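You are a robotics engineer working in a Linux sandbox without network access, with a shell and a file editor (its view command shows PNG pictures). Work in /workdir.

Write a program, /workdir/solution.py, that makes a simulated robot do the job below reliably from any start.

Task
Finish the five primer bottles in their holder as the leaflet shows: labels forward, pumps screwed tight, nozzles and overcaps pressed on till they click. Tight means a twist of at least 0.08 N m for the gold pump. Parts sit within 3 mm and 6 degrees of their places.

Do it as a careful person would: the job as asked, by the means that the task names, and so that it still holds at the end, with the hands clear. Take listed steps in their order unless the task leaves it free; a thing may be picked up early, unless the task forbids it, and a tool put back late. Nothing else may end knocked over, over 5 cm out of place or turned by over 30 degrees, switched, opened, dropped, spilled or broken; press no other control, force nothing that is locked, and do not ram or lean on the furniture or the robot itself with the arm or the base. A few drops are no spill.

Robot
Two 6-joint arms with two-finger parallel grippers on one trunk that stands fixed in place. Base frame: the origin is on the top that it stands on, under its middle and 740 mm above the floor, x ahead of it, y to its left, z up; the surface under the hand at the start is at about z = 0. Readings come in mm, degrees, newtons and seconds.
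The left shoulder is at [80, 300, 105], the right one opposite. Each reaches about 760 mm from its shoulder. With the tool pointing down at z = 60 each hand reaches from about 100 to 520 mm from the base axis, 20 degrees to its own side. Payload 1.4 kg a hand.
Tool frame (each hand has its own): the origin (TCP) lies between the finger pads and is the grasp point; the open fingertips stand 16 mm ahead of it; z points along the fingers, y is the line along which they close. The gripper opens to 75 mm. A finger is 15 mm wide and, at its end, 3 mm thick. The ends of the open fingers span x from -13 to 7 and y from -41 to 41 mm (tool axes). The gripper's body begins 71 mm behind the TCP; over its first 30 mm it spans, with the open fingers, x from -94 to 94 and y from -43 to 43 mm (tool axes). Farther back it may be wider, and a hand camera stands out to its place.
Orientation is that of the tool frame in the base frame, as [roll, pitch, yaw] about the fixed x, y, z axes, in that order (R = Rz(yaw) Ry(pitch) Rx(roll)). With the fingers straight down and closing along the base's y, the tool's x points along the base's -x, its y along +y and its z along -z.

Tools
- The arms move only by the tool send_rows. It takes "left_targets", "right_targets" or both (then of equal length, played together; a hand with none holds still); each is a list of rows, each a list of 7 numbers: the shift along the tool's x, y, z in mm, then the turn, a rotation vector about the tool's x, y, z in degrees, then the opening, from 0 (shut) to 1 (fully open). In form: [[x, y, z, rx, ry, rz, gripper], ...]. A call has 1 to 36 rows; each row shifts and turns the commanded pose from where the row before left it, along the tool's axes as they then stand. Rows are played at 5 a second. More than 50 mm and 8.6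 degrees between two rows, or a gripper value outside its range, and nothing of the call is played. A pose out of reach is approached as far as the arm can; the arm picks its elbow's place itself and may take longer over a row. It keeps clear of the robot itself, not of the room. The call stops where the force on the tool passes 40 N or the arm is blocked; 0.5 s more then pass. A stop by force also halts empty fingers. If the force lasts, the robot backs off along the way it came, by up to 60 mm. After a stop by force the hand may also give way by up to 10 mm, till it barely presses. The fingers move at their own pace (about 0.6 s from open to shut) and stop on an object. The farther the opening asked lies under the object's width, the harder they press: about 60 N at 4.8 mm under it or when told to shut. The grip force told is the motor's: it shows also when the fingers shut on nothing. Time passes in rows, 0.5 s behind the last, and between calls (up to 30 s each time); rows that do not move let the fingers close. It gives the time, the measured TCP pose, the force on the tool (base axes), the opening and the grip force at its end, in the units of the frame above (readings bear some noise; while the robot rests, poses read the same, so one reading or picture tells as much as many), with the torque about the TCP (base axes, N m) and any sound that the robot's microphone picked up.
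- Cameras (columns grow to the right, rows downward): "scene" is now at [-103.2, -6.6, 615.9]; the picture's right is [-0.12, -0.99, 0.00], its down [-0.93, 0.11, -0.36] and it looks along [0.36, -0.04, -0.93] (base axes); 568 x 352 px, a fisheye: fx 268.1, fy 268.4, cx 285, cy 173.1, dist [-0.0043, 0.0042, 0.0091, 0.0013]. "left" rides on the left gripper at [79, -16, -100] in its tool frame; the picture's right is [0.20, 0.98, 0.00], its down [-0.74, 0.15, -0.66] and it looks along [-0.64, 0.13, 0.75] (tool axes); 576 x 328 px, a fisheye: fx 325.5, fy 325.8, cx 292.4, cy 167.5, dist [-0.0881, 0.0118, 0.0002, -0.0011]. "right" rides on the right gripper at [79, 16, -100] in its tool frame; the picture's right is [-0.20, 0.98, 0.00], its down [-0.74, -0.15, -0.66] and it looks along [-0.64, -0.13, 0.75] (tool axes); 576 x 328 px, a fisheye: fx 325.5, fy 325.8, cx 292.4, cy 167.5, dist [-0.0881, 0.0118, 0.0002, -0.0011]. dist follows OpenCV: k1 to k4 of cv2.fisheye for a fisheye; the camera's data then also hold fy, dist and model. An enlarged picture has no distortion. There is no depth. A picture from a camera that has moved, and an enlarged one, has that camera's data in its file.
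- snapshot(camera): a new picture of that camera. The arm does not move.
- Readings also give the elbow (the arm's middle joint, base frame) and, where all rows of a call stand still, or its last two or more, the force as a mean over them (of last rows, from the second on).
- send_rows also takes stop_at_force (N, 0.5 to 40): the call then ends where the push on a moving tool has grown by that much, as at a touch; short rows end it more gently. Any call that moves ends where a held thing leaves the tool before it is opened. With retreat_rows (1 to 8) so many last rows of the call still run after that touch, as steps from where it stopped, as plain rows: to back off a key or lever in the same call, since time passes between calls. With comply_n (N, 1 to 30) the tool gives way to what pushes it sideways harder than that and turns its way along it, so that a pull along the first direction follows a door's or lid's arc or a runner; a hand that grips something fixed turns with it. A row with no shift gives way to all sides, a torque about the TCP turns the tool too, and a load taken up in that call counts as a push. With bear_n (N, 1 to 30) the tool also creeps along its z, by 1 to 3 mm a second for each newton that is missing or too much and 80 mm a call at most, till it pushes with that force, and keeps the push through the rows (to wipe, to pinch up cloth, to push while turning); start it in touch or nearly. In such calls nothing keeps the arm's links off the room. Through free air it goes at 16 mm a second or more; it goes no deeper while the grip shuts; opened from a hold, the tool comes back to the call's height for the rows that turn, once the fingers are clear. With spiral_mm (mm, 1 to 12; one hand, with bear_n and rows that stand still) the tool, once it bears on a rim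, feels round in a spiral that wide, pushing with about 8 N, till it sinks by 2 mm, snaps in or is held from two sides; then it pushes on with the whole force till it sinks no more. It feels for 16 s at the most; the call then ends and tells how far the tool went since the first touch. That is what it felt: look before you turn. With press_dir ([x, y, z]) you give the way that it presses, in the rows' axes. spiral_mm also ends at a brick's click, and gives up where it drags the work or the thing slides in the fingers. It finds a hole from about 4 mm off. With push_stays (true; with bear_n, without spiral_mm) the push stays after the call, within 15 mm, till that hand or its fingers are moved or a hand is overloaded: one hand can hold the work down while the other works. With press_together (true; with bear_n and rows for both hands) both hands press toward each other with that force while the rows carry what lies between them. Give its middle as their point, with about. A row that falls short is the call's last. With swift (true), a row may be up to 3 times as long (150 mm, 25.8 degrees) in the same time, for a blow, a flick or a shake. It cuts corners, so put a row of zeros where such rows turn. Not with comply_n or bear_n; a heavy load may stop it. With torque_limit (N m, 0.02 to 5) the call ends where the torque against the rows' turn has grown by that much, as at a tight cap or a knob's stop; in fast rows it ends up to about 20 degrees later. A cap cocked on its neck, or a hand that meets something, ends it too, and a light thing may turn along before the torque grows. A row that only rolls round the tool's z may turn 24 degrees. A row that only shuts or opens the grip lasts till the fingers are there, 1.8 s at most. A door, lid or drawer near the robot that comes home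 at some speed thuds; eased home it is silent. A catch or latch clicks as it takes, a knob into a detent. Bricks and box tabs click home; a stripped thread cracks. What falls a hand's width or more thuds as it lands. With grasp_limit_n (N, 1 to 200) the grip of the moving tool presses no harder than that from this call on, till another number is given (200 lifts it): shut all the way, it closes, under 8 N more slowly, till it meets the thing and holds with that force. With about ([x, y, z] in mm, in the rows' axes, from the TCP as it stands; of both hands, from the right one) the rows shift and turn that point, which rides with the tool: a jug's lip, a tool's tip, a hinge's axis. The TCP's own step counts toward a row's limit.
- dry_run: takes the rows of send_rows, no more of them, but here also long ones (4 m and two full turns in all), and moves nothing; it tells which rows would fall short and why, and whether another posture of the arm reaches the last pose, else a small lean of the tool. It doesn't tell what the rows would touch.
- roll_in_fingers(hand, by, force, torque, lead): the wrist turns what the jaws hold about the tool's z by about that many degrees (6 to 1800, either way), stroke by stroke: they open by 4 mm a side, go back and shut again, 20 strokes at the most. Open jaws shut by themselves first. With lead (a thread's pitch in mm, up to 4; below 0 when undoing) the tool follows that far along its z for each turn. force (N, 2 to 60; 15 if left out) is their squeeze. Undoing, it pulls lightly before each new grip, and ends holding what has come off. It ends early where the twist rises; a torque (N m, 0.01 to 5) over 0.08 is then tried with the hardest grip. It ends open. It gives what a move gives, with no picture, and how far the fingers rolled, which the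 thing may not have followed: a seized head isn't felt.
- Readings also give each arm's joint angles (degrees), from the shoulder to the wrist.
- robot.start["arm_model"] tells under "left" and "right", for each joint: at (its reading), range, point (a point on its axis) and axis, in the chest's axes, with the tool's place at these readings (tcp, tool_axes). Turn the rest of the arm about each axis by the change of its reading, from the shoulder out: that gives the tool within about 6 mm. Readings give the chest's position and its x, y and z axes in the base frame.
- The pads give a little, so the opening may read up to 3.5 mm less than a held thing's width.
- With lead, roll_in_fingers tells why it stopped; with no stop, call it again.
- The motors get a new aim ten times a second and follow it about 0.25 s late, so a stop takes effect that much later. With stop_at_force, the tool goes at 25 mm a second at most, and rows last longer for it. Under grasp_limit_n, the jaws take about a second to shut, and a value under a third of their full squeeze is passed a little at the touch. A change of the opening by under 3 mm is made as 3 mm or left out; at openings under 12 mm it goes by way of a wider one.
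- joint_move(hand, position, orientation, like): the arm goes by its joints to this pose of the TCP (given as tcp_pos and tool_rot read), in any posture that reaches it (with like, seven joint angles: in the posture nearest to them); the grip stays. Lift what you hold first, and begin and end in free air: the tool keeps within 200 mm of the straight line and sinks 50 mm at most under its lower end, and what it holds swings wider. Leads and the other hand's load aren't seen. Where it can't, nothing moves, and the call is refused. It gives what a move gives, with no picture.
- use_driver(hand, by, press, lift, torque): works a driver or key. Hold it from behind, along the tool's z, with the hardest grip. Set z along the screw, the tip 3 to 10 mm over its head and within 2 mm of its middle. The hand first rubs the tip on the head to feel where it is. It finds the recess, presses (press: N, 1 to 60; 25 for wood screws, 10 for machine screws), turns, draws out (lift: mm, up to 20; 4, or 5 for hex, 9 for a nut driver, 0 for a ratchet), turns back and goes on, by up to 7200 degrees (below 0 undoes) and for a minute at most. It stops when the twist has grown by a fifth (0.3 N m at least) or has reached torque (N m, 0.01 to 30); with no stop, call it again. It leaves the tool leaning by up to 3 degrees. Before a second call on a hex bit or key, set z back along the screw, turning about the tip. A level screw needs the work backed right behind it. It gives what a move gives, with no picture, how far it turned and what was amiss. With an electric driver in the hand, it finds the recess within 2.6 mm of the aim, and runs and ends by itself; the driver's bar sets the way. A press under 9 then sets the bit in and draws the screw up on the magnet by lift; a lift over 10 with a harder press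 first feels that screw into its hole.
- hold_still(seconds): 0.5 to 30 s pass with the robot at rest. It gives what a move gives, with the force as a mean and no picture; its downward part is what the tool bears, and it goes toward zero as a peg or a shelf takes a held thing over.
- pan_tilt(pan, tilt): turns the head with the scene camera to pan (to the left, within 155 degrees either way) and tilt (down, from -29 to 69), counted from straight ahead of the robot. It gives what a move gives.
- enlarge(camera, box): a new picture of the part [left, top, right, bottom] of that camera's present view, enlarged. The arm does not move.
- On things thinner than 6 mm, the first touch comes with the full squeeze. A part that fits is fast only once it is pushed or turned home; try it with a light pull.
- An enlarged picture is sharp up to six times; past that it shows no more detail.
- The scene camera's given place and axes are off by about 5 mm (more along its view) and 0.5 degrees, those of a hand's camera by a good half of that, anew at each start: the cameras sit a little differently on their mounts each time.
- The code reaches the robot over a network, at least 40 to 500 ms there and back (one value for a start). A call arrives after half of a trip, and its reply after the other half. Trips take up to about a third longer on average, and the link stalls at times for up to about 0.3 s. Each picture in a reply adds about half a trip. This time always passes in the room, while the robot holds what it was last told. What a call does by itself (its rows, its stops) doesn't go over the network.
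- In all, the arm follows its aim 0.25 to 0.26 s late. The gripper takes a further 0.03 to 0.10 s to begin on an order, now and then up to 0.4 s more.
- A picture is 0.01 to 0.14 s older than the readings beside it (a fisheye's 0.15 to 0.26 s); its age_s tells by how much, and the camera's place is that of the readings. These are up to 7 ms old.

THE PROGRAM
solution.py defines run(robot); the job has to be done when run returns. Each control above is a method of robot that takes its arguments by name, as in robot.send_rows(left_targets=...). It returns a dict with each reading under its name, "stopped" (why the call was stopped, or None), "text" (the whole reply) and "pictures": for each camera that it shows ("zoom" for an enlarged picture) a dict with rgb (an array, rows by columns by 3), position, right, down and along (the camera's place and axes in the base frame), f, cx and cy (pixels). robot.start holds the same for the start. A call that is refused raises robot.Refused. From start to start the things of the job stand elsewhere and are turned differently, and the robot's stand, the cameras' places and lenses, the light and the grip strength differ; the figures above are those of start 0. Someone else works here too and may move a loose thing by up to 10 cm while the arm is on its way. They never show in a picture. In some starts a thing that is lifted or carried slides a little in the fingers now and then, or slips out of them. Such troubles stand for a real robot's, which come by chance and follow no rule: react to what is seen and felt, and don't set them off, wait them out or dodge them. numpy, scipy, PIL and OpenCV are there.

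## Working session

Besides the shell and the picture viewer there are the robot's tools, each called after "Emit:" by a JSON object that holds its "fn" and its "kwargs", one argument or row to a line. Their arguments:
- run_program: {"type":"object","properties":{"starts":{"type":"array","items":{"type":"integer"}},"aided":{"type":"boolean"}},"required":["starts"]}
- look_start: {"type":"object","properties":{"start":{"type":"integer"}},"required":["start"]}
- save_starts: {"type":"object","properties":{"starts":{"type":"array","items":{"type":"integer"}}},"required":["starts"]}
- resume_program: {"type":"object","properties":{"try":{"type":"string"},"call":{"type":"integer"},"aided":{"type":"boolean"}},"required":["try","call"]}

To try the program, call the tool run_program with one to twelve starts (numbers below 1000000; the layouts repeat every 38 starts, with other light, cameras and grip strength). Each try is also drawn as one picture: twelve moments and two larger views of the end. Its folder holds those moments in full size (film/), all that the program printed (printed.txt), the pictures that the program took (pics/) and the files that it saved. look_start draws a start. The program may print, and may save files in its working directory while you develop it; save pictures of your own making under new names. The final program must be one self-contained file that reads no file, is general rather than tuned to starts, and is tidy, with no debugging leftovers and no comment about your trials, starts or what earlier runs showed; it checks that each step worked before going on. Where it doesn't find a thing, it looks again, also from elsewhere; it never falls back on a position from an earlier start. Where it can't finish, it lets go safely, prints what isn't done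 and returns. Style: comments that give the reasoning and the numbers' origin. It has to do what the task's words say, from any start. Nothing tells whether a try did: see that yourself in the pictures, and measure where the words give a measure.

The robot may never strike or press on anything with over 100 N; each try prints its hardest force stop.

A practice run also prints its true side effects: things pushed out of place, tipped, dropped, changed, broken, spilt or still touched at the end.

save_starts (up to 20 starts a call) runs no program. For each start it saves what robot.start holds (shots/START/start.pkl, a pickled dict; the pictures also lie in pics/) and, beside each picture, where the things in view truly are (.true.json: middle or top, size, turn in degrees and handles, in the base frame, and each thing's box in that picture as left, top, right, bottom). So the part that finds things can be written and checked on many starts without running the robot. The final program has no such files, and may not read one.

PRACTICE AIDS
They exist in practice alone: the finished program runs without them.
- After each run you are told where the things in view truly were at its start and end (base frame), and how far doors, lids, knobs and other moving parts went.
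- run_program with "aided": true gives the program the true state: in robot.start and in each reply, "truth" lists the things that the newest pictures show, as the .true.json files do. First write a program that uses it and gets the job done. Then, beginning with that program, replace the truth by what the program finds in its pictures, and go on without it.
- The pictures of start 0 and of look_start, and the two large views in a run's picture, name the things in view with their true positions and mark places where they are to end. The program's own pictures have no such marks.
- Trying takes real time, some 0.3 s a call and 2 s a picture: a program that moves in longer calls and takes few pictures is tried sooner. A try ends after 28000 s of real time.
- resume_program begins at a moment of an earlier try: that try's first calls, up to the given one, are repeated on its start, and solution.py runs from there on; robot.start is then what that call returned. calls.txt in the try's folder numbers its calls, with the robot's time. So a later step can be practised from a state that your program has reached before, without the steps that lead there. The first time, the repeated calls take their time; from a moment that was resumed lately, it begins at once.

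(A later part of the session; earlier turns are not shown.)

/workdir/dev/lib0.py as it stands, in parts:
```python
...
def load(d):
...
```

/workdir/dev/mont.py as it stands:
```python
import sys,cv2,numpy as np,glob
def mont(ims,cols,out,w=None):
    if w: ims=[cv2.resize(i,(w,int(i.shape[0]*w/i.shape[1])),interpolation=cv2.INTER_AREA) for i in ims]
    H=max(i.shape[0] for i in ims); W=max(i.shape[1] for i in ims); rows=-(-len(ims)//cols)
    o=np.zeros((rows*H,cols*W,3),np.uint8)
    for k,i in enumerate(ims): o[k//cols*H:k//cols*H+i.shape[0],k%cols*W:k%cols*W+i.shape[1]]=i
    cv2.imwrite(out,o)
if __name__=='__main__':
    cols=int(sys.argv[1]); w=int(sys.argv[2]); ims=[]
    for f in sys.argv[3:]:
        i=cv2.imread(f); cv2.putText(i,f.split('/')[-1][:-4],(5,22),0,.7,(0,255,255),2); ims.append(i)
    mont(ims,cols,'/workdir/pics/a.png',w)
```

```bash
cd /workdir/dev; cat src/p3_kinematics.py; cat runner.py; cat t54.py; cat calls.py
```

```text
# ======================================================================================
# The arms: kinematics and bodies
# ======================================================================================

# Link lengths and ranges are those of robot.start["arm_model"], less its fixed third entry.
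# side is +1 for the left arm and -1 for its mirror image. All functions take stacks, too.
LIMITS = np.array([[-148, 173], [-88, 118], [2, 175], [-88, 88], [2, 178], [-118, 118]], float)
UPPER_ARM, FOREARM, WRIST, TCP = 264.0, (-60.0, 0.0, 245.0), 74.0, (44.0, 0.0, 166.3)
FULL_OPENING = 75.0


def arm_base(side):
    return np.array([60.0, 300.0 * side, 0.0])


def link_poses(side, q):
    """The frames of shoulder, upper arm, forearm, wrist, hand motor and hand; each lies on its joint."""
    q = np.moveaxis(np.asarray(q, float), -1, 0)
    shoulder = shift(*arm_base(side)) @ turn("z", -side * q[0])
    upper = shoulder @ shift(20, 0, 105) @ turn("y", q[1])
    fore = upper @ shift(z=UPPER_ARM) @ turn("y", q[2])
    wrist = fore @ shift(*FOREARM) @ turn("y", q[3])
    motor = wrist @ shift(z=WRIST) @ turn("x", -side * (q[4] - 90))
    return shoulder, upper, fore, wrist, motor, motor @ turn("z", -side * q[5])


def forward(side, q):
    return link_poses(side, q)[-1] @ shift(*TCP)


def inverse(side, T):
    """The joint angles (elbow up) for a pose of the tool; not a number where it is too far."""
    R = T[..., :3, :3]
    x, y, z = np.moveaxis(T[..., :3, 3] - R @ TCP - arm_base(side), -1, 0)
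    swing = np.degrees(np.arctan2(y, x))
    M = turn("z", -swing)[..., :3, :3] @ R
    pitch = (np.arctan2(M[..., 0, 2], M[..., 2, 2]) + np.pi / 4) % (2 * np.pi) - np.pi / 4
    out, high = np.hypot(x, y) - 20 - WRIST * np.sin(pitch), z - 105 - WRIST * np.cos(pitch)
    fore = norm(FOREARM)
    cosine = (out ** 2 + high ** 2 - UPPER_ARM ** 2 - fore ** 2) / (2 * UPPER_ARM * fore)
    bend = np.arccos(np.where(abs(cosine) <= 1, cosine, np.nan))
    lift = np.arctan2(out, high) - np.arctan2(fore * np.sin(bend), UPPER_ARM + fore * np.cos(bend))
    elbow = bend + np.arctan2(-FOREARM[0], FOREARM[2])
    sideways = np.pi / 2 + side * np.arcsin(np.clip(M[..., 1, 2], -1, 1))
    roll = -side * np.arctan2(M[..., 1, 0], M[..., 1, 1])
    return np.degrees(np.stack([-side * np.radians(swing), lift, elbow, pitch - lift - elbow, sideways, roll], -1))


def joint_room(q):
    """How many degrees the tightest joint has left; the elbow counts as straight at 25."""
    room = np.minimum(q - LIMITS[:, 0] - (0, 0, 23, 0, 10, 0), LIMITS[:, 1] - (0, 0, 0, 0, 10, 0) - q).min(-1)
    return np.nan_to_num(room, nan=-90.0)


def hand_pose(point, yaw, lean):
    """Fingers down at point, then tipped by lean toward the heading yaw; the camera is behind them."""
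    T = turn("z", yaw) @ turn("y", 180 - np.asarray(lean, float))
    T[..., :3, 3] = point
    return T


def gravity_torques(side, q):
    """The links' weight on each joint, in N m; rough masses do, as the flex is fitted anyway."""
    frames = link_poses(side, q)
    masses = ((1, (0, 0, 132), 1.4), (2, (-30, 0, 122), 1.0), (3, (0, 0, 37), 0.45),
              (4, (0, 0, 0), 0.35), (5, (9, 0, 71), 0.7))
    axes = ((2, -side), (1, 1), (1, 1), (1, 1), (0, -side), (2, -side))
    torques = np.zeros(6)
    for link, centre, mass in masses:
        for joint, (axis, sign) in enumerate(axes[:link + 1]):
            x, y, _ = apply(frames[link], centre) - frames[joint][:3, 3]
            torques[joint] += sign * 9.81e-3 * mass * (frames[joint][:2, axis] @ (-y, x))
    return torques


# A finger as measured with the hands' cameras: z, its back edge's x, and how far its inner
# and its outer face lie from the opening's edge.
FINGER = np.array([(16, -6.6, 0, 2.2), (15.2, -7.6, 0, 3.0), (-10.8, -28.4, 0.73, 7.55),
                   (-38, -53.6, 2.6, 18.4), (-60, -95, 3, 27)])
FINGER_FRONT = 6.55


def finger_pieces(opening, spare=0.0):
    """Both fingers in the tool's frame, tips first, with so much to spare all round."""
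    pieces = []
    for rows, sign in itertools.product((FINGER[:3], FINGER[2:4], FINGER[3:]), (1, -1)):
        corners = [(x, sign * (opening / 2 + y), z + spare) for z, back, inner, outer in rows for x, y in (
            (FINGER_FRONT + spare, inner - spare), (FINGER_FRONT + spare, outer + spare),
            (back - spare, inner - spare), (back - spare, inner + 1 + spare))]
        pieces.append(Piece(corners, "robot" if spare else "dark", traced=len(pieces) < 4))
    return pieces


def hand_pieces(opening):
    """The hand in the tool's frame, for telling what it hides."""
    half = max(48, opening / 2 + 32)
    return finger_pieces(opening, 0.5) + [box((-97, 8), (-half, half), (-102, -61), "robot"),
                                          box((-78, -10), (-34, 34), (-200, -100), "robot")]


CAMERA_PIECES = {side: [box((-10, 90), (-25, 25), (-132, -104), "robot"),
                        box((68, 108), (-18 * side - 20, -18 * side + 20), (-131, -91), "robot")]
                 for side in (1, -1)}
LINK_PIECES = ([lathe([(52, 0), (52, 150)], "robot", x=10)],
               [box((-48, 48), (-42, 42), (-30, 310), "robot")],
               [Piece([(x + dx, y, z) for x, z in ((-20, -30), (-60, 60), (-60, 280))
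                       for dx in (-42, 42) for y in (-45, 45)], "robot")],
               [box((-42, 42), (-45, 45), (-35, 110), "robot"), box((-94, -42), (-33, 33), (36, 108), "robot")])


@functools.lru_cache(maxsize=64)
def hand_balls(side, opening):
    """The hand in the tool's frame as balls (x, y, z, radius), for keeping it clear of things."""
    balls = []
    for z in (14.5, 11, 6, 0, -6, -13, -21, -30, -40, -52):
        back, thick = (np.interp(-z, -FINGER[:, 0], FINGER[:, k]) for k in (1, 3))
        for x in np.linspace(back + thick / 2, FINGER_FRONT - thick / 2, 5):
            balls += [(x, sign * (opening + thick) / 2, z, thick / 2) for sign in (1, -1)]
    half = max(48, opening / 2 + 32) - 16
    balls += [(x, y, -81, 21) for x in np.linspace(-80, -8, 5) for y in np.linspace(-half, half, 6)]
    balls += [(-44, 0, z, 34) for z in (-110, -135, -160)]
    balls += [(x, -side * x / 5, -118, 14) for x in (0, 20, 40, 60)] + [(88, -18 * side, -111, 22)]
    return np.array(balls)


LINK_BALLS = {1: np.array([(0, 0, z, 45) for z in np.linspace(110, 264, 5)]),
              2: np.array([(-60, 0, z, 42) for z in np.linspace(50, 245, 6)]),
              3: np.array([(0, 0, 37, 42), (0, 0, 74, 45), (-45, 0, 68, 40), (-72, 0, 68, 40)])}
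"""Development wrapper: logs, overlays and checkpoints around the real program."""
from exp_cal import *
import core
def f(p): return f'{p.kind}({p.middle[0]:.0f},{p.middle[1]:.0f},{p.middle[2]:.0f}|{np.degrees(np.arccos(np.clip(p.axis[2],-1,1))):.0f})'
def how(m):
    T=m.part.pose@inv(m.hold); return f'{m.arm.name[0]} slant{np.degrees(np.arccos(-T[2,2])):.0f} bank{np.degrees(np.arcsin(abs(T[2,1]))):.0f} w{m.grip.width:.0f} s{m.score:.1f}'
class JobTracer(Tracer):
    lags=[]
    def __call__(s,what,*a):
        if what!='lag' and s.lags: log('  lags',*s.lags); s.lags.clear()
        n=s.robot.n+s.base; g=s.g; t=f"[{n} {g.readings['clock']:.0f}s {time.time()-s.t0:.0f}r]"
        if what=='move':
            m=a[1]; log('==',t,f(m.part),how(m),'->',a[2] if a[2] is not None else f(m.part.at(m.goal)),a[0].counts)
        elif what=='step': checkpoint(a[0],g,f'ck{n}.pkl'); log('checkpoint',n)
        elif what=='stock': log('stock',t,[f(p)+f'{getattr(p,"quality",0):.2f}' for p in a[0].loose()])
        elif what=='trouble': log('!!',t,a[1],'|',brief(s.robot.last)[:300]); log(''.join(traceback.format_tb(a[1].__traceback__)[1:]).replace('/workdir/dev/','').replace('\n   ','')[:900])
        elif what=='lag': s.lags.append(round(a[0]))
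        elif what=='push': log(f'  [{n}] push aim {a[0]:.0f} left {a[1]:.1f} force {a[2]:.1f}','SNAP'*a[3])
        else: Tracer.__call__(s,what,*a)
class Listening(Logged):
    def __getattr__(s,name):
        fn=Logged.__getattr__(s,name)
        def call(**k):
            r=fn(**k); b=brief(r) if name!='dry_run' else ''
            if (r['stopped'] and 'torque' not in r['stopped']) or ('heard' in b and 'snap' not in b): log(f'  [{s.n}] ~~',name,b[:300])
            return r
        return call
def go(robot,ck=None,prep=None):
    robot=Listening(robot); robot.views=[]; keep_cases()
    try:
        if ck:
            job=pickle.load(open(ck,'rb')); g=job.rig; g.robot=robot; g.readings=robot.start
        else: job=Job(robot); g=job.rig
        record_views(g,robot); tr=JobTracer(g,robot); tr.t0=time.time(); tr.base=int(ck.split('ck')[-1][:-4]) if ck else 0
        if prep: prep(job)
        (job.work(),job.wind_up()) if ck else job.run()
    finally: robot.save(views=robot.views); pickle.dump(CASES,open('cases.pkl','wb'))
CASES=[]
def freeze(things): return [(t.kind,t.pose.copy(),None if t.kind in SHAPES else t.pieces) for t in things]
def keep_cases():
    m0,h0=core.measure,core.measure_hold
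    def measure(view,thing,others,*a,**k):
        CASES.append(dict(what='measure',n=view.n,thing=freeze([thing])[0],others=freeze([o for o in others if norm(o.middle-thing.middle)<o.radius+260]),a=a,k=k)); return m0(view,thing,others,*a,**k)
    def measure_hold(arm,view,*a,**k):
        p=arm.held; CASES.append(dict(what='hold',n=view.n,thing=freeze([p])[0],others=freeze([o for o in arm.rig.besides(p) if norm(o.middle-p.middle)<o.radius+400]),tool=arm.pose,grip=GRIPS[p.kind].index(arm.grip) if arm.grip in GRIPS[p.kind] else 0)); return h0(arm,view,*a,**k)
    core.measure,core.measure_hold=measure,measure_hold
def load_cases(run,pick=lambda c:True):
    d=f'/workdir/runs/{run}'; cs=[c for c in pickle.load(open(d+'/cases.pkl','rb')) if pick(c)]
    for c in cs:
        v=load_view(d,c['n']); yield dict(c,view=v,thing=Thing(*c['thing']),others=[Thing(*o) for o in c['others']],run=run)
_L={}
def load_view(d,n):
    if d not in _L: _L.clear(); _L[d]=({e['n']:e for e in load_run(d) if 'refused' not in e},{r['n']:r for r in pickle.load(open(d+'/extra.pkl','rb'))['views']})
    lg,vs=_L[d]; r=vs[n]; parts=[]
    for side,q,foot,w,cam in r['bodies']:
        parts+=[Thing('robot',foot@forward(side,q),hand_pieces(w)+CAMERA_PIECES[side]*cam)]+[Thing('robot',foot@f,p) for f,p in zip(link_poses(side,q),LINK_PIECES)]
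    v=View(rgb(lg[n]['pics']['zoom']),r['pose'],r['wood'],parts); v.__dict__.update({k:x for k,x in r.items() if k not in('pose','wood')}); return v
from runner import *
d='/workdir/runs/033_start3'; L={e['n']:e for e in pickle.load(open(d+'/log.pkl','rb'))}
job=pickle.load(open(d+'/ck704.pkl','rb')) if os.path.exists(d+'/ck704.pkl') else None
import glob
n=min(k for k in (int(x.split('ck')[-1][:-4]) for x in glob.glob(d+'/ck*')) if k>=668); print(n)
job=pickle.load(open(f'{d}/ck{n}.pkl','rb')); g=job.rig; arm=g.arms[1]
for k in (701,704): print(L[k]['reply']['text'][-900:] if k==704 else '', L[k]['reply']['right_tcp_pos'])
g.readings=L[701]['reply']; T=g.tool_reading('right')
for r in L[704]['args']['right_targets']:
    T=T@step(r[:6]); rq=inverse(-1,T); q=rq+arm.bias(rq); print(T[:3,3].round(),arm.forward(q)[:3,3].round(),q.round(),clearance(arm,q[None],23.).round(1),lowest(arm,q).round())
print([f(s) for s in job.stacks])
from runner import *
d='/workdir/runs/'+sys.argv[1]; L=pickle.load(open(d+'/log.pkl','rb')); a,b=int(sys.argv[2]),int(sys.argv[3]); arm=sys.argv[4]
for e in L:
    if a<=e['n']<=b:
        r=e['reply']; k={x:y for x,y in e['args'].items() if 'targets' not in x and x not in('position','orientation','hand')}; rows=e['args'].get(arm+'_targets')
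        s=f"{e['n']} {e['name']} {k if k else ''}"
        if rows: s+=f" n{len(rows)} sum{np.sum(rows,0)[:6]} g{rows[-1][6]*75:.0f}"
        if arm+'_tcp_pos' in r: s+=f" -> {r[arm+'_tcp_pos']} q{np.delete(r[arm+'_joint angles'],2)} F{r[arm+'_ft_force']} w{r[arm+'_gripper_width']} "+(brief(r)[:250] if r['stopped'] or 'heard' in r['text'] else '')
        print(s)
```

```bash
cd /workdir/dev; cat src/p7_survey.py
```

```text
# ======================================================================================
# Finding the bench's fittings
# ======================================================================================

def slab(xs, ys, zs):
    return box(xs, ys, zs, "other", traced=False)


# What else is there, with a little to spare: these count from the holder's middle ...
FITTINGS = [[slab((-90, 165), (-720, -495), (0, 75)), slab((110, 420), (-900, -495), (0, 350))],  # tester stand
            [slab((425, 600), (-900, 700), (0, 900))], [slab((-600, 600), (620, 800), (0, 900))]]  # wall, shelves
# ... and these from the base: the head's pole and the arms' feet.
SHAPES["pole"] = [lathe([(53, 0), (53, 45)], "robot"),
                  Piece([(x + dx, y, z) for x, z in ((5, 0), (-185, 600)) for dx in (-42, 42) for y in (-38, 38)], "robot")]
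SHAPES["foot"] = [slab((-37, 36), (-101, 101), (0, 8))]
# The leaflet is a board that leans back by 30 degrees; its frame lies in the middle of its foot.
SHAPES["leaflet"] = [
    Piece(apply(turn("y", 30), list(itertools.product((0, 4), (-210, 210), (0, 335)))), "white"),
    Piece([(x, y, z) for x, z in ((6, 0), (175, 0), (171, 288)) for y in (-208, 208)], "other", traced=False)]


def top_view(views, colours, xs, ys, z):
    """How much each point of a grid at that height has one of these colours, in the view that says most."""
    points = np.stack([*np.meshgrid(xs, ys, indexing="ij"), np.full((len(xs), len(ys)), z)], -1)
    result = np.zeros(points.shape[:2], np.float32)
    for view in views:
        pixels = view.project(points)
        result = np.maximum(result, view.shows(pixels) * sum(sample(view.likeness(c), pixels) for c in colours))
    return result


def find_holder(views):
    """The holder is the slate bar of its size with none of that colour round it."""
    xs, ys = np.arange(120, 520, 2.0), np.arange(-560, 620, 2.0)
    dark = top_view(views, ("slate", "black"), xs, ys, HOLDER_TOP - 3)
    inside, around = (cv2.boxFilter(dark, -1, size, normalize=False, borderType=cv2.BORDER_CONSTANT)
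                      for size in ((151, 33), (171, 53)))
    i, j = np.unravel_index((2 * inside - around).argmax(), dark.shape)
    return Thing("holder", shift(xs[i], ys[j]))


def find_leaflet(views, holder):
    """Its foot is the place behind the holder where the bench turns white over the board's width."""
    xs, ys = holder.pose[0, 3] + np.arange(150, 330, 2.0), holder.pose[1, 3] + np.arange(-400, 500, 2.0)
    white = cv2.boxFilter(top_view(views, ("white",), xs, ys, 0), -1, (210, 7), borderType=cv2.BORDER_CONSTANT)
    rise = white[8:] - white[:-8]
    i, j = np.unravel_index(rise.argmax(), rise.shape)
    leaflet = Thing("leaflet", shift(xs[i + 4], ys[j]))
    leaflet.pose = Fit(views, leaflet, [], (5, 8, 0.01, 0.01, 0.5, 3), reach=14, pivot=leaflet.pose[:3, 3]).pose
    return leaflet


# ======================================================================================
# Finding the parts
# ======================================================================================

# The patch by which a part is first noticed: its colour, its size and its height in the part.
PATCHES = {colour: (colour, 42.0, 36.0) for colour in COLOURS}
PATCHES.update(pump=("gold", 24.0, 63.0), nozzle=("white", 16.0, 7.0), overcap=("dark", 28.0, 15.0))
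KINDS = {**dict.fromkeys(COLOURS, 1), "pump": 5, "nozzle": 5, "overcap": 5}
BENCH_FRONT = -40.0
SURE = 0.78  # a match's quality; labels, tabs and shadows that happen to look like a part get up to about 0.67


def patch_map(view, kind):
    likeness = view.likeness(PATCHES[kind][0])
    if kind in COLOURS:  # bridge the label, which is 23 mm high
        size = int(14 * view.scale(view.on_level(view.size / 2, 0))) * 2 + 1
        return cv2.morphologyEx(likeness, cv2.MORPH_CLOSE, np.ones((size, size)))
    return np.clip(likeness / 1.5 - 1.5, 0, 1) if kind == "overcap" else likeness


def patches(view, kind):
    """Pixels at which the view has a patch of that kind's colour and size."""
    size = PATCHES[kind][1] * view.scale(view.on_level(view.size / 2, 0))
    skip = max(int(size / 12), 1)
    image = cv2.blur(patch_map(view, kind), (skip, skip))[::skip, ::skip]
    inner, outer = (cv2.GaussianBlur(image, (0, 0), share * size / skip) for share in (0.22, 0.7))
    standing_out = inner - 0.8 * outer
    peaks = (standing_out == cv2.dilate(standing_out, np.ones((7, 7)))) & (standing_out > 0.15)
    return np.argwhere(peaks)[:, ::-1] * float(skip)


def in_sight(eye, points, things):
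    """Which of these points none of the things hides from eye."""
    reach, free = norm(points - eye, axis=1), np.ones(len(points), bool)
    for _, _, hits in first_hits(eye, unit(points - eye), things):
        free &= hits > reach
    return free


def unhidden(view, points, others):
    """Which of these points the view shows."""
    in_field = view.shows(view.project(points)) & (view.depth(points) > 20)
    return in_field & in_sight(view.eye, points, others + view.robot_parts)


def quality_of(view, part, fit, others):
    """From 0 to 1: how well outline and colour agree with the part, and how much of it shows."""
    whole = Outline(view, part, [], free=True)
    showing = fit.seen * whole.total / max(len(whole.points), 1)
    main = part.pieces[0]
    inside = apply(part.pose, main.middle + np.vstack([(main.corners[::3] - main.middle) * k for k in (0.4, 0.75)]))
    inside = inside[unhidden(view, inside, others)]
    filled = sample(patch_map(view, part.kind), view.project(inside)).mean() if len(inside) else 0.0
    score = fit.score
    if part.kind == "nozzle" and score > 0.4:  # its shaded side is as bright as the wood, so go by colour
        contrast = Outline(view, part, others).contrast(np.zeros((1, 1, 2)), 2 * view.scale(part.middle))
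        score = np.clip(contrast / 0.6, 0, 1).sum() / max(len(contrast), 1)
    return score * min(showing + 0.25, 1) * min(filled / 0.45, 1)


def rest_poses(kind, odd):
    """The usual or the odd ways in which such a part rests, with its patch over the origin.

    Each comes with whether something has to prop the part up for it.
    """
    def tipped(tilt, floor=0.0):
        pose = turn("y", tilt) @ shift(z=-PATCHES[kind][2])
        pose = raised(pose, floor - Thing(kind, pose).corners()[:, 2].min())
        yaws = np.arange(0, 360, 10) if tilt else np.arange(0, 90 if kind in COLOURS else 1, 12)
        return [(each @ turn("z", spin), floor > 0 or tilt % 90 > 0)
                for each in turn("z", yaws) @ pose for spin in ((0, 90) if kind in COLOURS else (0,))]

    if not odd:
        return tipped(90 if kind == "pump" else 0)
    if kind == "pump":  # its tube leans on the holder, or its head has slid into a pocket
        return tipped(110) + tipped(128, POCKET_FLOOR) + tipped(90, HOLDER_TOP)
    if kind == "overcap":  # it is too wide to stay on the holder's ledge
        return tipped(90)
    leaning = tipped(55) + tipped(72) + tipped(110) if kind in COLOURS else []
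    return tipped(90) + tipped(0, HOLDER_TOP) + tipped(90, HOLDER_TOP) + leaning


def tell_ends(view, part, others):
    """A nozzle's or overcap's outline is much the same either way round; its open end shows as a dark hole."""
    if part.kind not in ("nozzle", "overcap") or part.ends_known:
        return
    length = 2 * part.local_middle[2]
    other_way = part.pose @ shift(z=length) @ turn("x", 180)
    top_shown, foot_shown = sorted((part.pose, other_way), key=lambda pose: -pose[:3, 2] @ (view.eye - part.middle))
    slant = angle_between(top_shown[:3, 2], view.eye - apply(top_shown, (0, 0, length)))

    def face(*radii):
        return apply(top_shown, np.vstack([ring(radius, length, n=12) for radius in radii]))

    def brightness(points, percentile=50):
        return np.percentile(sample(view.rgb, view.project(points)).mean(1), percentile) + 0.1

    if slant > 62 or not unhidden(view, face(2, 6), others).all():
        return
    if part.kind == "nozzle":  # a hole is at most 0.8 times as bright as the ring round it, a top at least 0.95
        is_open, sure = brightness(face(1, 2, 3), 12) < 0.85 * brightness(face(5.6)), True
    else:
        # The inside is at most 0.04 times as bright as the bench, unless the camera looks right
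        # down it. The glossy top has 0.3, but only 0.07 where it mirrors the hand.
        share = brightness(face(2, 4.5, 7)) / brightness(ring(32, 0, *part.middle[:2]), 65)
        is_open, sure = share < 0.055, share < 0.04 or share > 0.25
    part.pose, part.ends_known = foot_shown if is_open else top_shown, sure


def match(view, kind, pixel, others, odd):
    """The part of that kind that best explains the patch at pixel, with its quality; or None."""
    guesses = []
    guess = Thing(kind, np.eye(4))
    for pose, propped in rest_poses(kind, odd):
        height = apply(pose, (0, 0, PATCHES[kind][2]))[2]
        patch = view.on_level(pixel, height)
        guess = guess.at(shift(*patch[:2]) @ pose)
        if gaps(apply(guess.pose, guess.skin), 0.0, others) < 12 if propped else gaps(patch[None], 0.0, others) > 0:
            score, pixels = best_shift(view, guess, others, 0.25 * PATCHES[kind][1] * view.scale(patch))
            guesses.append((score, guess.at(shift(*view.on_level(pixel + pixels, height) - patch) @ guess.pose)))
    best = None
    for score, guess in sorted(guesses, key=lambda each: -each[0])[:3]:
        if score > 0.15:
            tilt = 6.0 if odd and PATCHES[kind][2] > 30 else 0.3  # the long ones may lean on something
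            fit = Fit([view], guess, others, (4, 4, 0.3, tilt, tilt, 8), reach=5)
            part = guess.at(fit.pose)
            part.quality = quality_of(view, part, fit, others)
            if best is None or part.quality > best.quality:
                best = part
    if best:
        tell_ends(view, best, others)
    return best


def overlap(a, b):
    """Whether two things reach into each other by more than measuring can explain."""
    def cores(thing):
        return apply(thing.pose, np.vstack([piece.middle + (piece.corners[::5] - piece.middle) * k
                                            for piece in thing.pieces for k in (0, 0.5)]))
    return a.distance(cores(b)).min() < -1.5 or b.distance(cores(a)).min() < -1.5


def unexplained(view, kind, pixel, others, odd):
    """Whether a patch lies over the bench and belongs to none of the others."""
    height = 40.0 if odd else 13.0 if kind == "pump" else PATCHES[kind][2]
    patch, bench = view.on_level(pixel[None], height), view.on_level(pixel[None], 0.0)
    return (patch[0, 0] > BENCH_FRONT and unhidden(view, patch, others)[0]
            and unhidden(view, bench, [other for other in others if other.kind == kind])[0])


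def find_parts(views, wanted, known, odd=False):
    """The parts that the views show besides the known things; wanted tells how many of each kind are sought."""
    sought = [(view, kind, pixel) for kind, count in wanted.items() if count > 0
              for view in views for pixel in patches(view, kind)]
    parts = []
    for least in (SURE, 0.65):  # the sure ones first, as they may hide some of the others
        others = known + parts
        matches = [match(view, kind, pixel, others, odd) for view, kind, pixel in sought
                   if sum(part.kind == kind for part in parts) < wanted[kind]
                   and unexplained(view, kind, pixel, others, odd)]
        for part in sorted(filter(None, matches), key=lambda each: -each.quality):
            trace("match", part)
            if (part.quality > least and sum(other.kind == part.kind for other in parts) < wanted[part.kind]
                    and not any(overlap(part, other) for other in parts + [k for k in known if k.kind in KINDS])):
                parts.append(part)
    return parts


def head_views(rig, holder):
    """The head camera's enlarged views of all the bench on which parts may lie."""
    views = []
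    for y in holder.pose[1, 3] + np.array([410, 150, -110, -370]):
        rig.turn_head(0.8 * heading((380, y)), 56)
        views += [rig.look(None, ring(195, 20, x, y, n=8)) for x in (140, 460)]
    return views


class Search:
    """Keeps the odds that a missing part lies at each place, and takes a hand's camera where they are best."""

    def __init__(self, rig, holder):
        self.rig = rig
        xs, ys = np.arange(0, 421 + holder.pose[0, 3] - 20, 20.0), holder.pose[1, 3] + np.arange(-480, 581, 20.0)
        cells = np.array([(x, y, 10.0) for x in xs for y in ys])
        bodies = rig.things + [arm.body()[1] for arm in rig.arms]
        self.cells = cells[gaps(cells[:, None], 0.0, bodies) > 5]
        self.odds = np.ones(len(self.cells))

    def shown(self, view):
        """A cell counts as shown if the bench is in plain view for 10 mm round it."""
        return np.all([unhidden(view, self.cells + offset, self.rig.things) for offset in ring(10, 0, n=4)], axis=0)

    def note(self, views):
        for view in views:
            self.odds[self.shown(view)] *= 0.03

    def near(self, part):
        return norm(self.cells[:, :2] - part.middle[:2], axis=1) < 45

    def look(self):
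        count, dice = 250, self.rig.dice
        targets = self.cells[dice.choice(len(self.cells), count, p=self.odds / self.odds.sum())]
        yaw, slant, distance = dice.uniform((-180, 0, 250), (180, 35, 380), (count, 3)).T
        sight = hand_pose(targets, yaw, slant)
        eyes = targets - sight[:, :3, 2] * distance[:, None]
        options = []
        for arm in self.rig.arms:
            poses = hand_pose(eyes, yaw, slant - 27)  # at 27 degrees to the fingers the camera sees past their tips
            poses[:, :3, 3] -= poses[:, :3, :3] @ arm.mount[:3, 3]
            q = arm.inverse(poses)
            for k in np.flatnonzero(arm.room(q) > 3)[:25]:
                if lowest(arm, q[k]) > OVER_PARTS and clearance(arm, q[k:k + 1], FULL_OPENING)[0] > 30:
                    near = norm(self.cells - targets[k], axis=1) < 0.3 * distance[k]
                    free = in_sight(eyes[k], self.cells[near], self.rig.things + [arm.body()[1]])
                    options.append((self.odds[near][free].sum(), arm, q[k], ring(0.4 * distance[k], 10, *targets[k, :2])))
        for _, arm, q, field in sorted(options, key=lambda each: -each[0])[:6]:
            try:
                take_turn(arm)
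                arm.opening = FULL_OPENING
                travel(arm, q)
            except Trouble:
                continue
            return [self.rig.look(arm, field)]
        return []


def survey(rig, holder, wanted, former):
    """Find the wanted loose parts afresh: with the head's camera, then with the hands' for the rest.

    former tells where they were before, if they have been found before; some may have fallen since.
    """
    for arm in rig.arms:
        park(arm)
    wanted, unsure, search = dict(wanted), [], Search(rig, holder)

    def is_near(part, others):
        return any(other.kind == part.kind and norm(other.middle - part.middle) < 15 for other in others)

    def accept(part):
        if wanted[part.kind] > 0 and not any(overlap(part, other) for other in rig.things if other.kind in KINDS):
            rig.things.append(part)
            wanted[part.kind] -= 1

    def take_stock(views, odd_kinds):
        """A doubtful match has to be seen a second time; till then it only draws the search there."""
        search.note(views)
        earlier = list(unsure)
        for odd in (False, True):
            sought = {kind: count for kind, count in wanted.items() if kind in odd_kinds or not odd}
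            for part in find_parts(views, sought, rig.things, odd):
                if part.quality > SURE or is_near(part, earlier):
                    accept(part)
                else:
                    unsure.append(part)
                    search.odds[search.near(part)] = 10

    take_stock(head_views(rig, holder), KINDS if former else ["pump"])
    for part in former:
        if not is_near(part, rig.things):
            search.odds[search.near(part)] *= 10
    for look in range(16):
        if any(wanted.values()):
            take_stock(search.look(), KINDS if former or look > 4 else ["pump"])
    for part in sorted(unsure, key=lambda each: -each.quality):
        accept(part)
```

```bash
cd /workdir/dev; python calls.py 033_start2 555 615 right | cut -c1-330; grep -n "" /workdir/runs/033_start2/log.txt | sed -n '1,400p' | grep -v "File " | grep -n -E "stock|==|!!" | cut -c1-420 | head -50
```

```text
555 send_rows  -> [274.7, -336.2, 442.0] q[-11.5 -45.6  95.2  42.4  88.5   4.1] F[-0.3, -1.0, 0.8] w14.6 
556 joint_move  -> [274.7, -336.2, 442.0] q[-11.5 -45.6  95.2  42.4  88.5   4.1] F[0.0, -1.3, 0.1] w14.6 
557 send_rows  -> [274.7, -336.2, 442.0] q[-11.5 -45.6  95.2  42.4  88.5   4.1] F[-0.3, -1.7, 0.3] w14.6 
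558 dry_run 
559 send_rows  -> [274.7, -336.2, 441.9] q[-11.5 -45.6  95.2  42.4  88.5   4.1] F[-0.5, -0.9, 0.1] w14.6 
560 dry_run  n22 sum[292.6  66.1 179.6 -64.2  77.2 -32.5] g15
561 send_rows  n20 sum[292.3  64.6 124.6 -64.1  77.4 -32.4] g15 -> [153.2, -323.7, 72.3] q[-17.6 -14.3 133.1  79.4  76.5 -51.4] F[0.5, -0.4, 0.8] w14.6 
562 enlarge {'camera': 'right', 'box': [174, 0, 383, 209]}
563 send_rows  n3 sum[-0.1  0.4  9.8 -0.1  0.2  0.3] g15 -> [151.8, -320.9, 64.3] q[-16.6 -13.7 134.9  77.4  76.4 -50.4] F[-0.6, -1.3, 0.2] w14.6 
564 send_rows  n3 sum[-0.4  0.5 10.6  0.  -0.3  0.3] g15 -> [148.9, -317.8, 53.7] q[-15.8 -13.8 137.4  74.7  76.2 -49.2] F[0.8, -1.1, -0.4] w14.6 
565 send_rows  n3 sum[-0.1  0.7 11.4 -0.1 -0.2 -0. ] g15 -> [146.8, -312.8, 43.9] q[-14.4 -13.9 139.8  72.   75.8 -47.8] F[1.1, -2.0, 0.5] w14.6 
566 send_rows  n3 sum[ 0.3  0.3 11.7 -0.  -0.2 -0.3] g15 -> [143.4, -309.4, 32.7] q[-13.9 -14.1 142.6  69.   75.4 -47.4] F[0.8, -2.0, -0.3] w14.6 
567 send_rows  n3 sum[-0.   0.9 11.2 -0.2  0.  -0. ] g15 -> [141.4, -306.4, 26.5] q[-13.  -14.1 144.2  67.2  75.1 -46.4] F[0.2, -2.8, 7.0] w14.4 
568 send_rows  n2 sum[-0.3 -0.5  3.1 -0.1  0.  -0.1] g15 -> [141.5, -306.1, 26.0] q[-12.9 -14.5 144.4  66.9  75.1 -46.1] F[-0.7, -4.5, 7.3] w14.6 
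569 send_rows  n2 sum[-0.1 -0.4  2.6 -0.3  0.2 -0.2] g15 -> [141.4, -306.1, 26.1] q[-12.9 -14.3 144.3  67.   75.1 -46.1] F[-2.3, -4.4, 9.2] w14.6 
570 send_rows  n2 sum[-0.1 -0.5  2.7 -0.2  0.1 -0.2] g15 -> [141.4, -306.1, 26.1] q[-12.9 -14.3 144.3  67.   75.1 -46.1] F[-3.0, -4.1, 8.9] w14.4 
571 send_rows  n2 sum[-0.1 -0.5  2.7 -0.2  0.1 -0.2] g15 -> [141.4, -306.1, 26.2] q[-12.9 -14.3 144.3  67.   75.1 -46.1] F[-2.6, -4.0, 8.3] w14.4 
572 send_rows  n2 sum[ 0.1  0.5 -2.8  0.2 -0.1  0.2] g15 -> [141.3, -306.1, 26.5] q[-12.9 -14.2 144.2  67.2  75.1 -46.1] F[-2.7, -0.8, 4.9] w14.6 
573 send_rows  n2 sum[-0.  0.  0. -0.  0. -0.] g27 -> [138.0, -302.0, 29.2] q[-12.9 -14.6 144.2  68.5  73.9 -46.4] F[-2.4, 0.1, 6.2] w26.3 
574 send_rows  n5 sum[ -0.6  16.6 -28.1  -1.4  -0.2   0. ] g27 -> [140.0, -300.8, 53.6] q[-12.3 -16.4 139.6  75.1  73.7 -46.1] F[0.9, -0.9, -0.4] w26.5 
575 dry_run  n18 sum[-324.   -81.8 -228.9   56.2  -85.7   31.3] g27
576 dry_run  n19 sum[-317.4  -87.8 -242.3   56.8  -85.    32.2] g27
577 dry_run  n19 sum[-310.2  -90.8 -254.9   56.5  -83.5   32.8] g27
578 dry_run  n18 sum[-307.3  -96.5 -263.4   57.4  -84.    33.4] g27
579 dry_run  n20 sum[-294.  -104.3 -283.9   56.9  -80.5   34.6] g27
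580 send_rows  n2 sum[-1.8 -2.   5.1 -0.4  0.3 -0.1] g27 -> [141.7, -301.2, 49.8] q[-12.5 -15.6 140.   73.9  73.6 -46.1] F[-0.9, 0.7, -0.1] w26.5 
581 send_rows  n2 sum[-0.  0.  0.  0. -0. -0.] g38 -> [141.6, -300.3, 49.1] q[-11.9 -15.3 140.   73.8  73.6 -46. ] F[1.0, -0.4, -0.9] w38.5 
582 send_rows  n5 sum[ -2.6   9.3 -23.3  -0.2   0.3  -0.2] g38 -> [144.1, -299.3, 73.0] q[-11.3 -16.5 135.2  79.8  73.5 -45.4] F[0.1, -0.4, -0.7] w38.5 
583 dry_run  n17 sum[-316.8  -88.8 -211.1   57.7  -85.9   30.7] g38
584 dry_run  n18 sum[-310.4  -94.3 -224.2   58.2  -85.1   31.6] g38
585 dry_run  n19 sum[-304.1  -97.7 -235.1   57.9  -83.7   32.3] g38
586 dry_run  n18 sum[-301.5 -103.4 -243.4   58.7  -84.1   32.9] g38
587 dry_run  n20 sum[-288.3 -111.4 -263.7   58.1  -80.7   34.1] g38
588 send_rows  n2 sum[-2.2 -2.6  5.3  0.   0.1 -0.1] g38 -> [147.1, -298.5, 68.5] q[-10.9 -15.6 135.7  78.3  73.4 -45. ] F[-0.8, -0.3, 0.8] w38.5 
589 send_rows  n2 sum[0. 0. 0. 0. 0. 0.] g50 -> [146.9, -298.3, 68.2] q[-10.8 -15.4 135.7  78.3  73.4 -45. ] F[-0.1, -0.2, -0.2] w50.6 
590 send_rows  n5 sum[ -3.7   9.2 -23.2  -0.2   0.3   0. ] g50 -> [150.7, -297.5, 90.6] q[-10.  -15.4 130.6  83.8  73.3 -44.5] F[0.9, -0.4, -0.3] w50.6 
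591 dry_run  n16 sum[-312.3  -93.  -203.7   57.1  -86.9   30.6] g50
592 dry_run  n17 sum[-306.   -99.  -216.5   57.7  -86.1   31.5] g50
593 dry_run  n17 sum[-298.9 -102.2 -228.8   57.5  -84.7   32.2] g50
594 dry_run  n16 sum[-296.2 -107.5 -236.8   58.4  -85.1   32.8] g50
595 dry_run  n18 sum[-283.3 -115.8 -256.5   58.1  -81.6   34. ] g50
596 send_rows  n2 sum[-3.1 -4.   6.4 -0.3  0.4 -0.1] g50 -> [154.4, -297.3, 85.6] q[ -9.7 -14.2 131.   82.2  73.1 -44.3] F[0.1, -0.2, -0.9] w50.6 
597 send_rows  n2 sum[-0.  0.  0. -0.  0.  0.] g63 -> [153.5, -297.1, 85.2] q[ -9.7 -14.3 131.2  82.2  73.2 -44.3] F[1.1, -1.1, -0.8] w62.5 
598 send_rows  n5 sum[ -4.9   7.4 -24.5   4.5  -7.   -3.4] g63 -> [159.7, -295.8, 108.9] q[-10.3 -21.8 127.8  85.1  71.9 -45.9] F[0.8, 0.0, -0.2] w62.5 
599 dry_run  n15 sum[-295.7  -99.5 -169.3   57.6  -77.3   30.7] g63
600 dry_run  n15 sum[-289.5 -105.7 -183.2   57.8  -76.6   31.7] g63
601 dry_run  n16 sum[-284.9 -107.4 -193.5   57.3  -75.3   32.5] g63
602 dry_run  n15 sum[-281.8 -113.9 -201.7   58.   -75.6   33.1] g63
603 dry_run  n17 sum[-269.7 -122.6 -220.5   56.8  -72.3   34.6] g63
604 send_rows  n2 sum[-4.1 -3.5  6.1 -0.3  0.7 -0.2] g63 -> [165.5, -294.8, 103.2] q[ -9.4 -20.4 128.2  83.2  71.7 -45.4] F[-1.4, 0.2, 0.2] w62.5 
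605 send_rows  n2 sum[-0.  0.  0. -0. -0. -0.] g74 -> [165.1, -294.7, 102.8] q[ -9.4 -20.4 128.4  83.2  71.7 -45.3] F[1.4, -1.0, 0.6] w74.5 
606 send_rows  n5 sum[-10.6   4.2 -24.2   5.   -7.8  -4.1] g74 -> [174.2, -294.7, 126.2] q[-10.9 -27.  124.8  84.6  69.9 -47.5] F[0.2, 0.6, -1.1] w74.5 
607 dry_run  n15 sum[-267.6 -103.7 -139.1   58.4  -66.2   30.5] g74
608 dry_run  n16 sum[-262.9 -109.  -150.8   58.2  -65.4   31.8] g74
609 dry_run  n17 sum[-259.2 -110.9 -160.3   57.1  -64.3   32.7] g74
610 dry_run  n16 sum[-256.2 -117.2 -168.7   57.8  -64.5   33.6] g74
611 dry_run  n19 sum[-245.3 -123.7 -185.2   55.2  -61.5   35.2] g74
612 send_rows  n2 sum[-4.5 -6.   7.1 -0.4  0.5  0.1] g74 -> [181.3, -294.1, 121.6] q[-10.3 -25.  124.9  82.9  69.8 -47.3] F[0.1, -0.3, 0.4] w74.5 
613 send_rows  n2 sum[-0.  0.  0.  0. -0.  0.] g75 -> [181.3, -294.1, 121.6] q[-10.3 -25.  124.9  82.9  69.8 -47.3] F[0.1, -0.8, 0.4] w74.5 
614 send_rows  n5 sum[-14.3   1.4 -24.3   3.1  -5.2  -2.9] g75 -> [191.3, -294.2, 147.8] q[-11.4 -27.8 119.9  84.9  67.9 -49. ] F[0.2, -0.2, -0.7] w74.5 
615 dry_run  n13 sum[-247.9  -98.1 -139.    56.2  -61.4   32. ] g75
2:2:stock [147 244s 230r] ['green(221,298,38|0)0.89', 'yellow(355,167,38|0)0.99', 'orange(169,140,38|0)0.94', 'pink(379,89,38|0)0.93', 'purple(168,51,38|0)0.84', 'nozzle(358,-42,7|0)1.00', 'nozzle(472,-68,7|0)1.00', 'pump(170,-94,12|90)0.97', 'pump(343,-130,12|90)0.79', 'nozzle(419,-148,7|0)1.00', 'nozzle(204,-169,7|0)1.00', 'overcap(415,-192,15|0)0.83', 'overcap(502,-221,15|0)0.95', 'pump(297,-222,21|111)0.93', 'pum
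3:3:== [151 256s 242r] green(221,298,38|0) l slant8 bank0 w34 s9.9 -> 0 [0, 0, 0, 0, 0]
18:18:== [181 295s 286r] yellow(355,167,38|0) l slant7 bank0 w34 s11.6 -> 1 [1, 0, 0, 0, 0]
33:33:== [213 334s 329r] orange(169,140,38|0) l slant15 bank0 w34 s11.2 -> 2 [1, 1, 0, 0, 0]
48:48:== [236 366s 370r] pink(379,89,38|0) l slant30 bank0 w34 s11.2 -> 3 [1, 1, 1, 0, 0]
64:64:== [267 407s 424r] purple(168,51,38|0) r slant8 bank0 w34 s11.6 -> 4 [1, 1, 1, 1, 0]
79:79:== [299 446s 468r] pump(269,-456,12|90) r slant19 bank12 w25 s8.5 -> 4 [1, 1, 1, 1, 1]
103:103:== [363 570s 627r] pump(170,-94,12|90) r slant0 bank0 w25 s8.5 -> pump(150,0,12|90) [1, 1, 1, 1, 2]
111:111:== [383 595s 662r] pump(150,-0,12|90) r slant30 bank0 w25 s11.4 -> 0 [1, 1, 1, 1, 2]
138:138:== [464 747s 802r] pump(297,-222,21|111) r slant6 bank0 w4 s4.5 -> pump(450,15,12|90) [2, 1, 1, 1, 2]
146:146:== [491 786s 832r] pump(449,15,12|90) l slant30 bank0 w25 s11.4 -> 1 [2, 1, 1, 1, 2]
170:170:== [561 922s 945r] pump(157,-291,12|90) r slant24 bank24 w4 s1.6 -> pump(150,0,12|90) [2, 2, 1, 1, 2]
173:173:!! [571 933s 952r] the right hand has met something | stopped=None 
175:179:!! [579 937s 955r] there is no clear way for the right arm | stopped=None right hand would fall short: row 2, 3, 4, 5 (row 2: the arm would meet the robot's body; short by 9.0 mm and 0.0 degrees; another posture of the arm reaches the last pose)
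177:184:!! [587 942s 958r] there is no clear way for the right arm | stopped=None right hand would fall short: row 2 (row 2: joint 4 at its end (1 is at the shoulder); short by 7.0 mm and 0.0 degrees; another posture of the arm reaches the last pose)
179:189:!! [595 946s 961r] there is no clear way for the right arm | stopped=None right hand would fall short: row 1 (row 1: joint 4 at its end (1 is at the shoulder); short by 7.0 mm and 0.0 degrees; another posture of the arm reaches the last pose)
181:194:!! [603 951s 964r] there is no clear way for the right arm | stopped=None right hand would fall short: row 1 (row 1: joint 4 at its end (1 is at the shoulder); short by 8.0 mm and 2.0 degrees; another posture of the arm reaches the last pose)
183:199:!! [611 956s 967r] there is no clear way for the right arm | stopped=None right hand would fall short: row 1 (row 1: joint 4 at its end (1 is at the shoulder); short by 6.0 mm and 0.0 degrees; another posture of the arm reaches the last pose)
```

```bash
cd /workdir/dev; sed -n 2p /workdir/runs/033_start2/log.txt; sed -n '168,176p' /workdir/runs/033_start2/log.txt | cut -c1-400; ls /workdir/runs/033_start2/ /workdir/runs/033_start2/dbg | head -30; ls /workdir/runs/033_start2/dbg | grep -E "^05[56]"; python - <<'E'
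import pickle
L=pickle.load(open('/workdir/runs/033_start2/log.pkl','rb'))
for e in L:
    if e['n'] in (567,571,575,583,591): print(e['n'],e['reply']['text'][:1500],'\n')
E
```

```text
stock [147 244s 230r] ['green(221,298,38|0)0.89', 'yellow(355,167,38|0)0.99', 'orange(169,140,38|0)0.94', 'pink(379,89,38|0)0.93', 'purple(168,51,38|0)0.84', 'nozzle(358,-42,7|0)1.00', 'nozzle(472,-68,7|0)1.00', 'pump(170,-94,12|90)0.97', 'pump(343,-130,12|90)0.79', 'nozzle(419,-148,7|0)1.00', 'nozzle(204,-169,7|0)1.00', 'overcap(415,-192,15|0)0.83', 'overcap(502,-221,15|0)0.95', 'pump(297,-222,21|111)0.93', 'pump(157,-291,12|90)0.91', 'overcap(511,-350,15|0)1.00', 'pump(269,-456,12|90)0.91', 'overcap(520,-457,15|0)0.93']
  [554] stroke 23.451989117439723 stopped in row 5 (left hand): the torque grew by the amount asked; the commanded pose is now the measured one
checkpoint 557
== [561 922s 945r] pump(157,-291,12|90) r slant24 bank24 w4 s1.6 -> pump(150,0,12|90) [2, 2, 1, 1, 2]
  [562] measure pump score 0.92 seen 0.38 moved [-0.  -0.3  0.   0.1 -0.1 -0.1]
  lags 1 1 1 1 4 6 9 12 15
!! [571 933s 952r] the right hand has met something | stopped=None 
  File "core.py", line 2404, in step pick(move) ~~~~^^^^^^
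  File "core.py", line 1933, in pick grasp(move) ~~~~~^^^^^^
  File "core.py", line 1910, in grasp steer(arm, T, 0.8) ~~~~~^^^^^^^^^^^^^
/workdir/runs/033_start2/:
calls.txt
cases.pkl
ck179.pkl
ck211.pkl
ck234.pkl
ck263.pkl
ck297.pkl
ck361.pkl
ck381.pkl
ck460.pkl
ck487.pkl
ck557.pkl
ck79.pkl
dbg
extra.pkl
film
film.png
log.pkl
log.txt
pics
printed.txt
solution.py
start.pkl

/workdir/runs/033_start2/dbg:
0152_0.jpg
0163_1.jpg
0166_2.jpg
0166_3.jpg
0562_8.jpg
567 clock: 929.0
left_tcp_pos: [272.3, 332.3, 427.5]
left_tool_rot: [-153.9, 83.9, -144.6]
left_ft_force: [-0.2, -1.4, 0.3]
left_wrist_torque: [-0.01, -0.01, 0.05]
left_gripper_width: 38.9
left_finger_force: 0.0
left_joint angles: [-9.4, -45.5, 0.0, 95.1, 45.8, 89.7, 2.7]
left_elbow: [-105.9, 271.9, 290.0]
right_tcp_pos: [141.4, -306.4, 26.5]
right_tool_rot: [157.4, -1.5, -148.6]
right_ft_force: [0.2, -2.8, 7.0]
right_wrist_torque: [0.13, -0.78, -0.17]
right_gripper_width: 14.4
right_finger_force: 0.1
right_joint angles: [-13.0, -14.1, 0.0, 144.2, 67.2, 75.1, -46.4]
right_elbow: [17.0, -289.8, 360.9]
right joints allow a turn about the tool's z of: [0.0, -20.0]
chest position: [0.0, 0.0, 105.0]
chest axes: [[1.0, 0.0, 0.0001], [0.0, 1.0, -0.0001], [-0.0001, 0.0001, 1.0]]
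head pan, tilt: [-38.4, 56.0] 

571 clock: 933.1
left_tcp_pos: [272.3, 332.4, 427.4]
left_tool_rot: [-154.0, 83.9, -144.7]
left_ft_force: [-0.8, -0.3, -0.3]
left_wrist_torque: [-0.04, -0.05, 0.01]
left_gripper_width: 38.9
left_finger_force: 0.2
left_joint angles: [-9.5, -45.5, 0.0, 95.1, 45.8, 89.7, 2.7]
left_elbow: [-105.9, 271.9, 290.0]
right_tcp_pos: [141.4, -306.1, 26.2]
right_tool_rot: [157.5, -1.5, -148.7]
right_ft_force: [-2.6, -4.0, 8.3]
right_wrist_torque: [0.21, -1.03, -0.37]
right_gripper_width: 14.4
right_finger_force: 0.1
right_joint angles: [-12.9, -14.3, 0.0, 144.3, 67.0, 75.1, -46.1]
right_elbow: [15.7, -290.2, 360.9]
right joints allow a turn about the tool's z of: [0.0, -20.0]
chest position: [0.0, 0.0, 105.0]
chest axes: [[1.0, 0.0, 0.0001], [0.0, 1.0, -0.0001], [-0.0001, 0.0001, 1.0]]
head pan, tilt: [-38.4, 56.0] 

575 right hand would fall short: row 2, 3, 4, 5 (row 2: the arm would meet the robot's body; short by 9.0 mm and 0.0 degrees; another posture of the arm reaches the last pose) 

583 right hand would fall short: row 2 (row 2: joint 4 at its end (1 is at the shoulder); short by 7.0 mm and 0.0 degrees; another posture of the arm reaches the last pose) 

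591 right hand would fall short: row 1 (row 1: joint 4 at its end (1 is at the shoulder); short by 7.0 mm and 0.0 degrees; another posture of the arm reaches the last pose) 
```

```bash
cd /workdir/dev; ls /workdir/runs/033_start2/pics | tail -8; python mont.py 3 520 /workdir/runs/033_start2/dbg/0562_8.jpg /workdir/runs/033_start2/pics/000_scene.png $(ls /workdir/runs/033_start2/film/* | tail -2); ls /workdir/shots | head -50
```

```text
687_scene.json
687_scene.png
688_zoom.json
688_zoom.png
690_scene.json
690_scene.png
691_zoom.json
691_zoom.png
0
1
10
11
12
13
14
15
16
17
18
19
2
3
4
5
6
7
8
9
```

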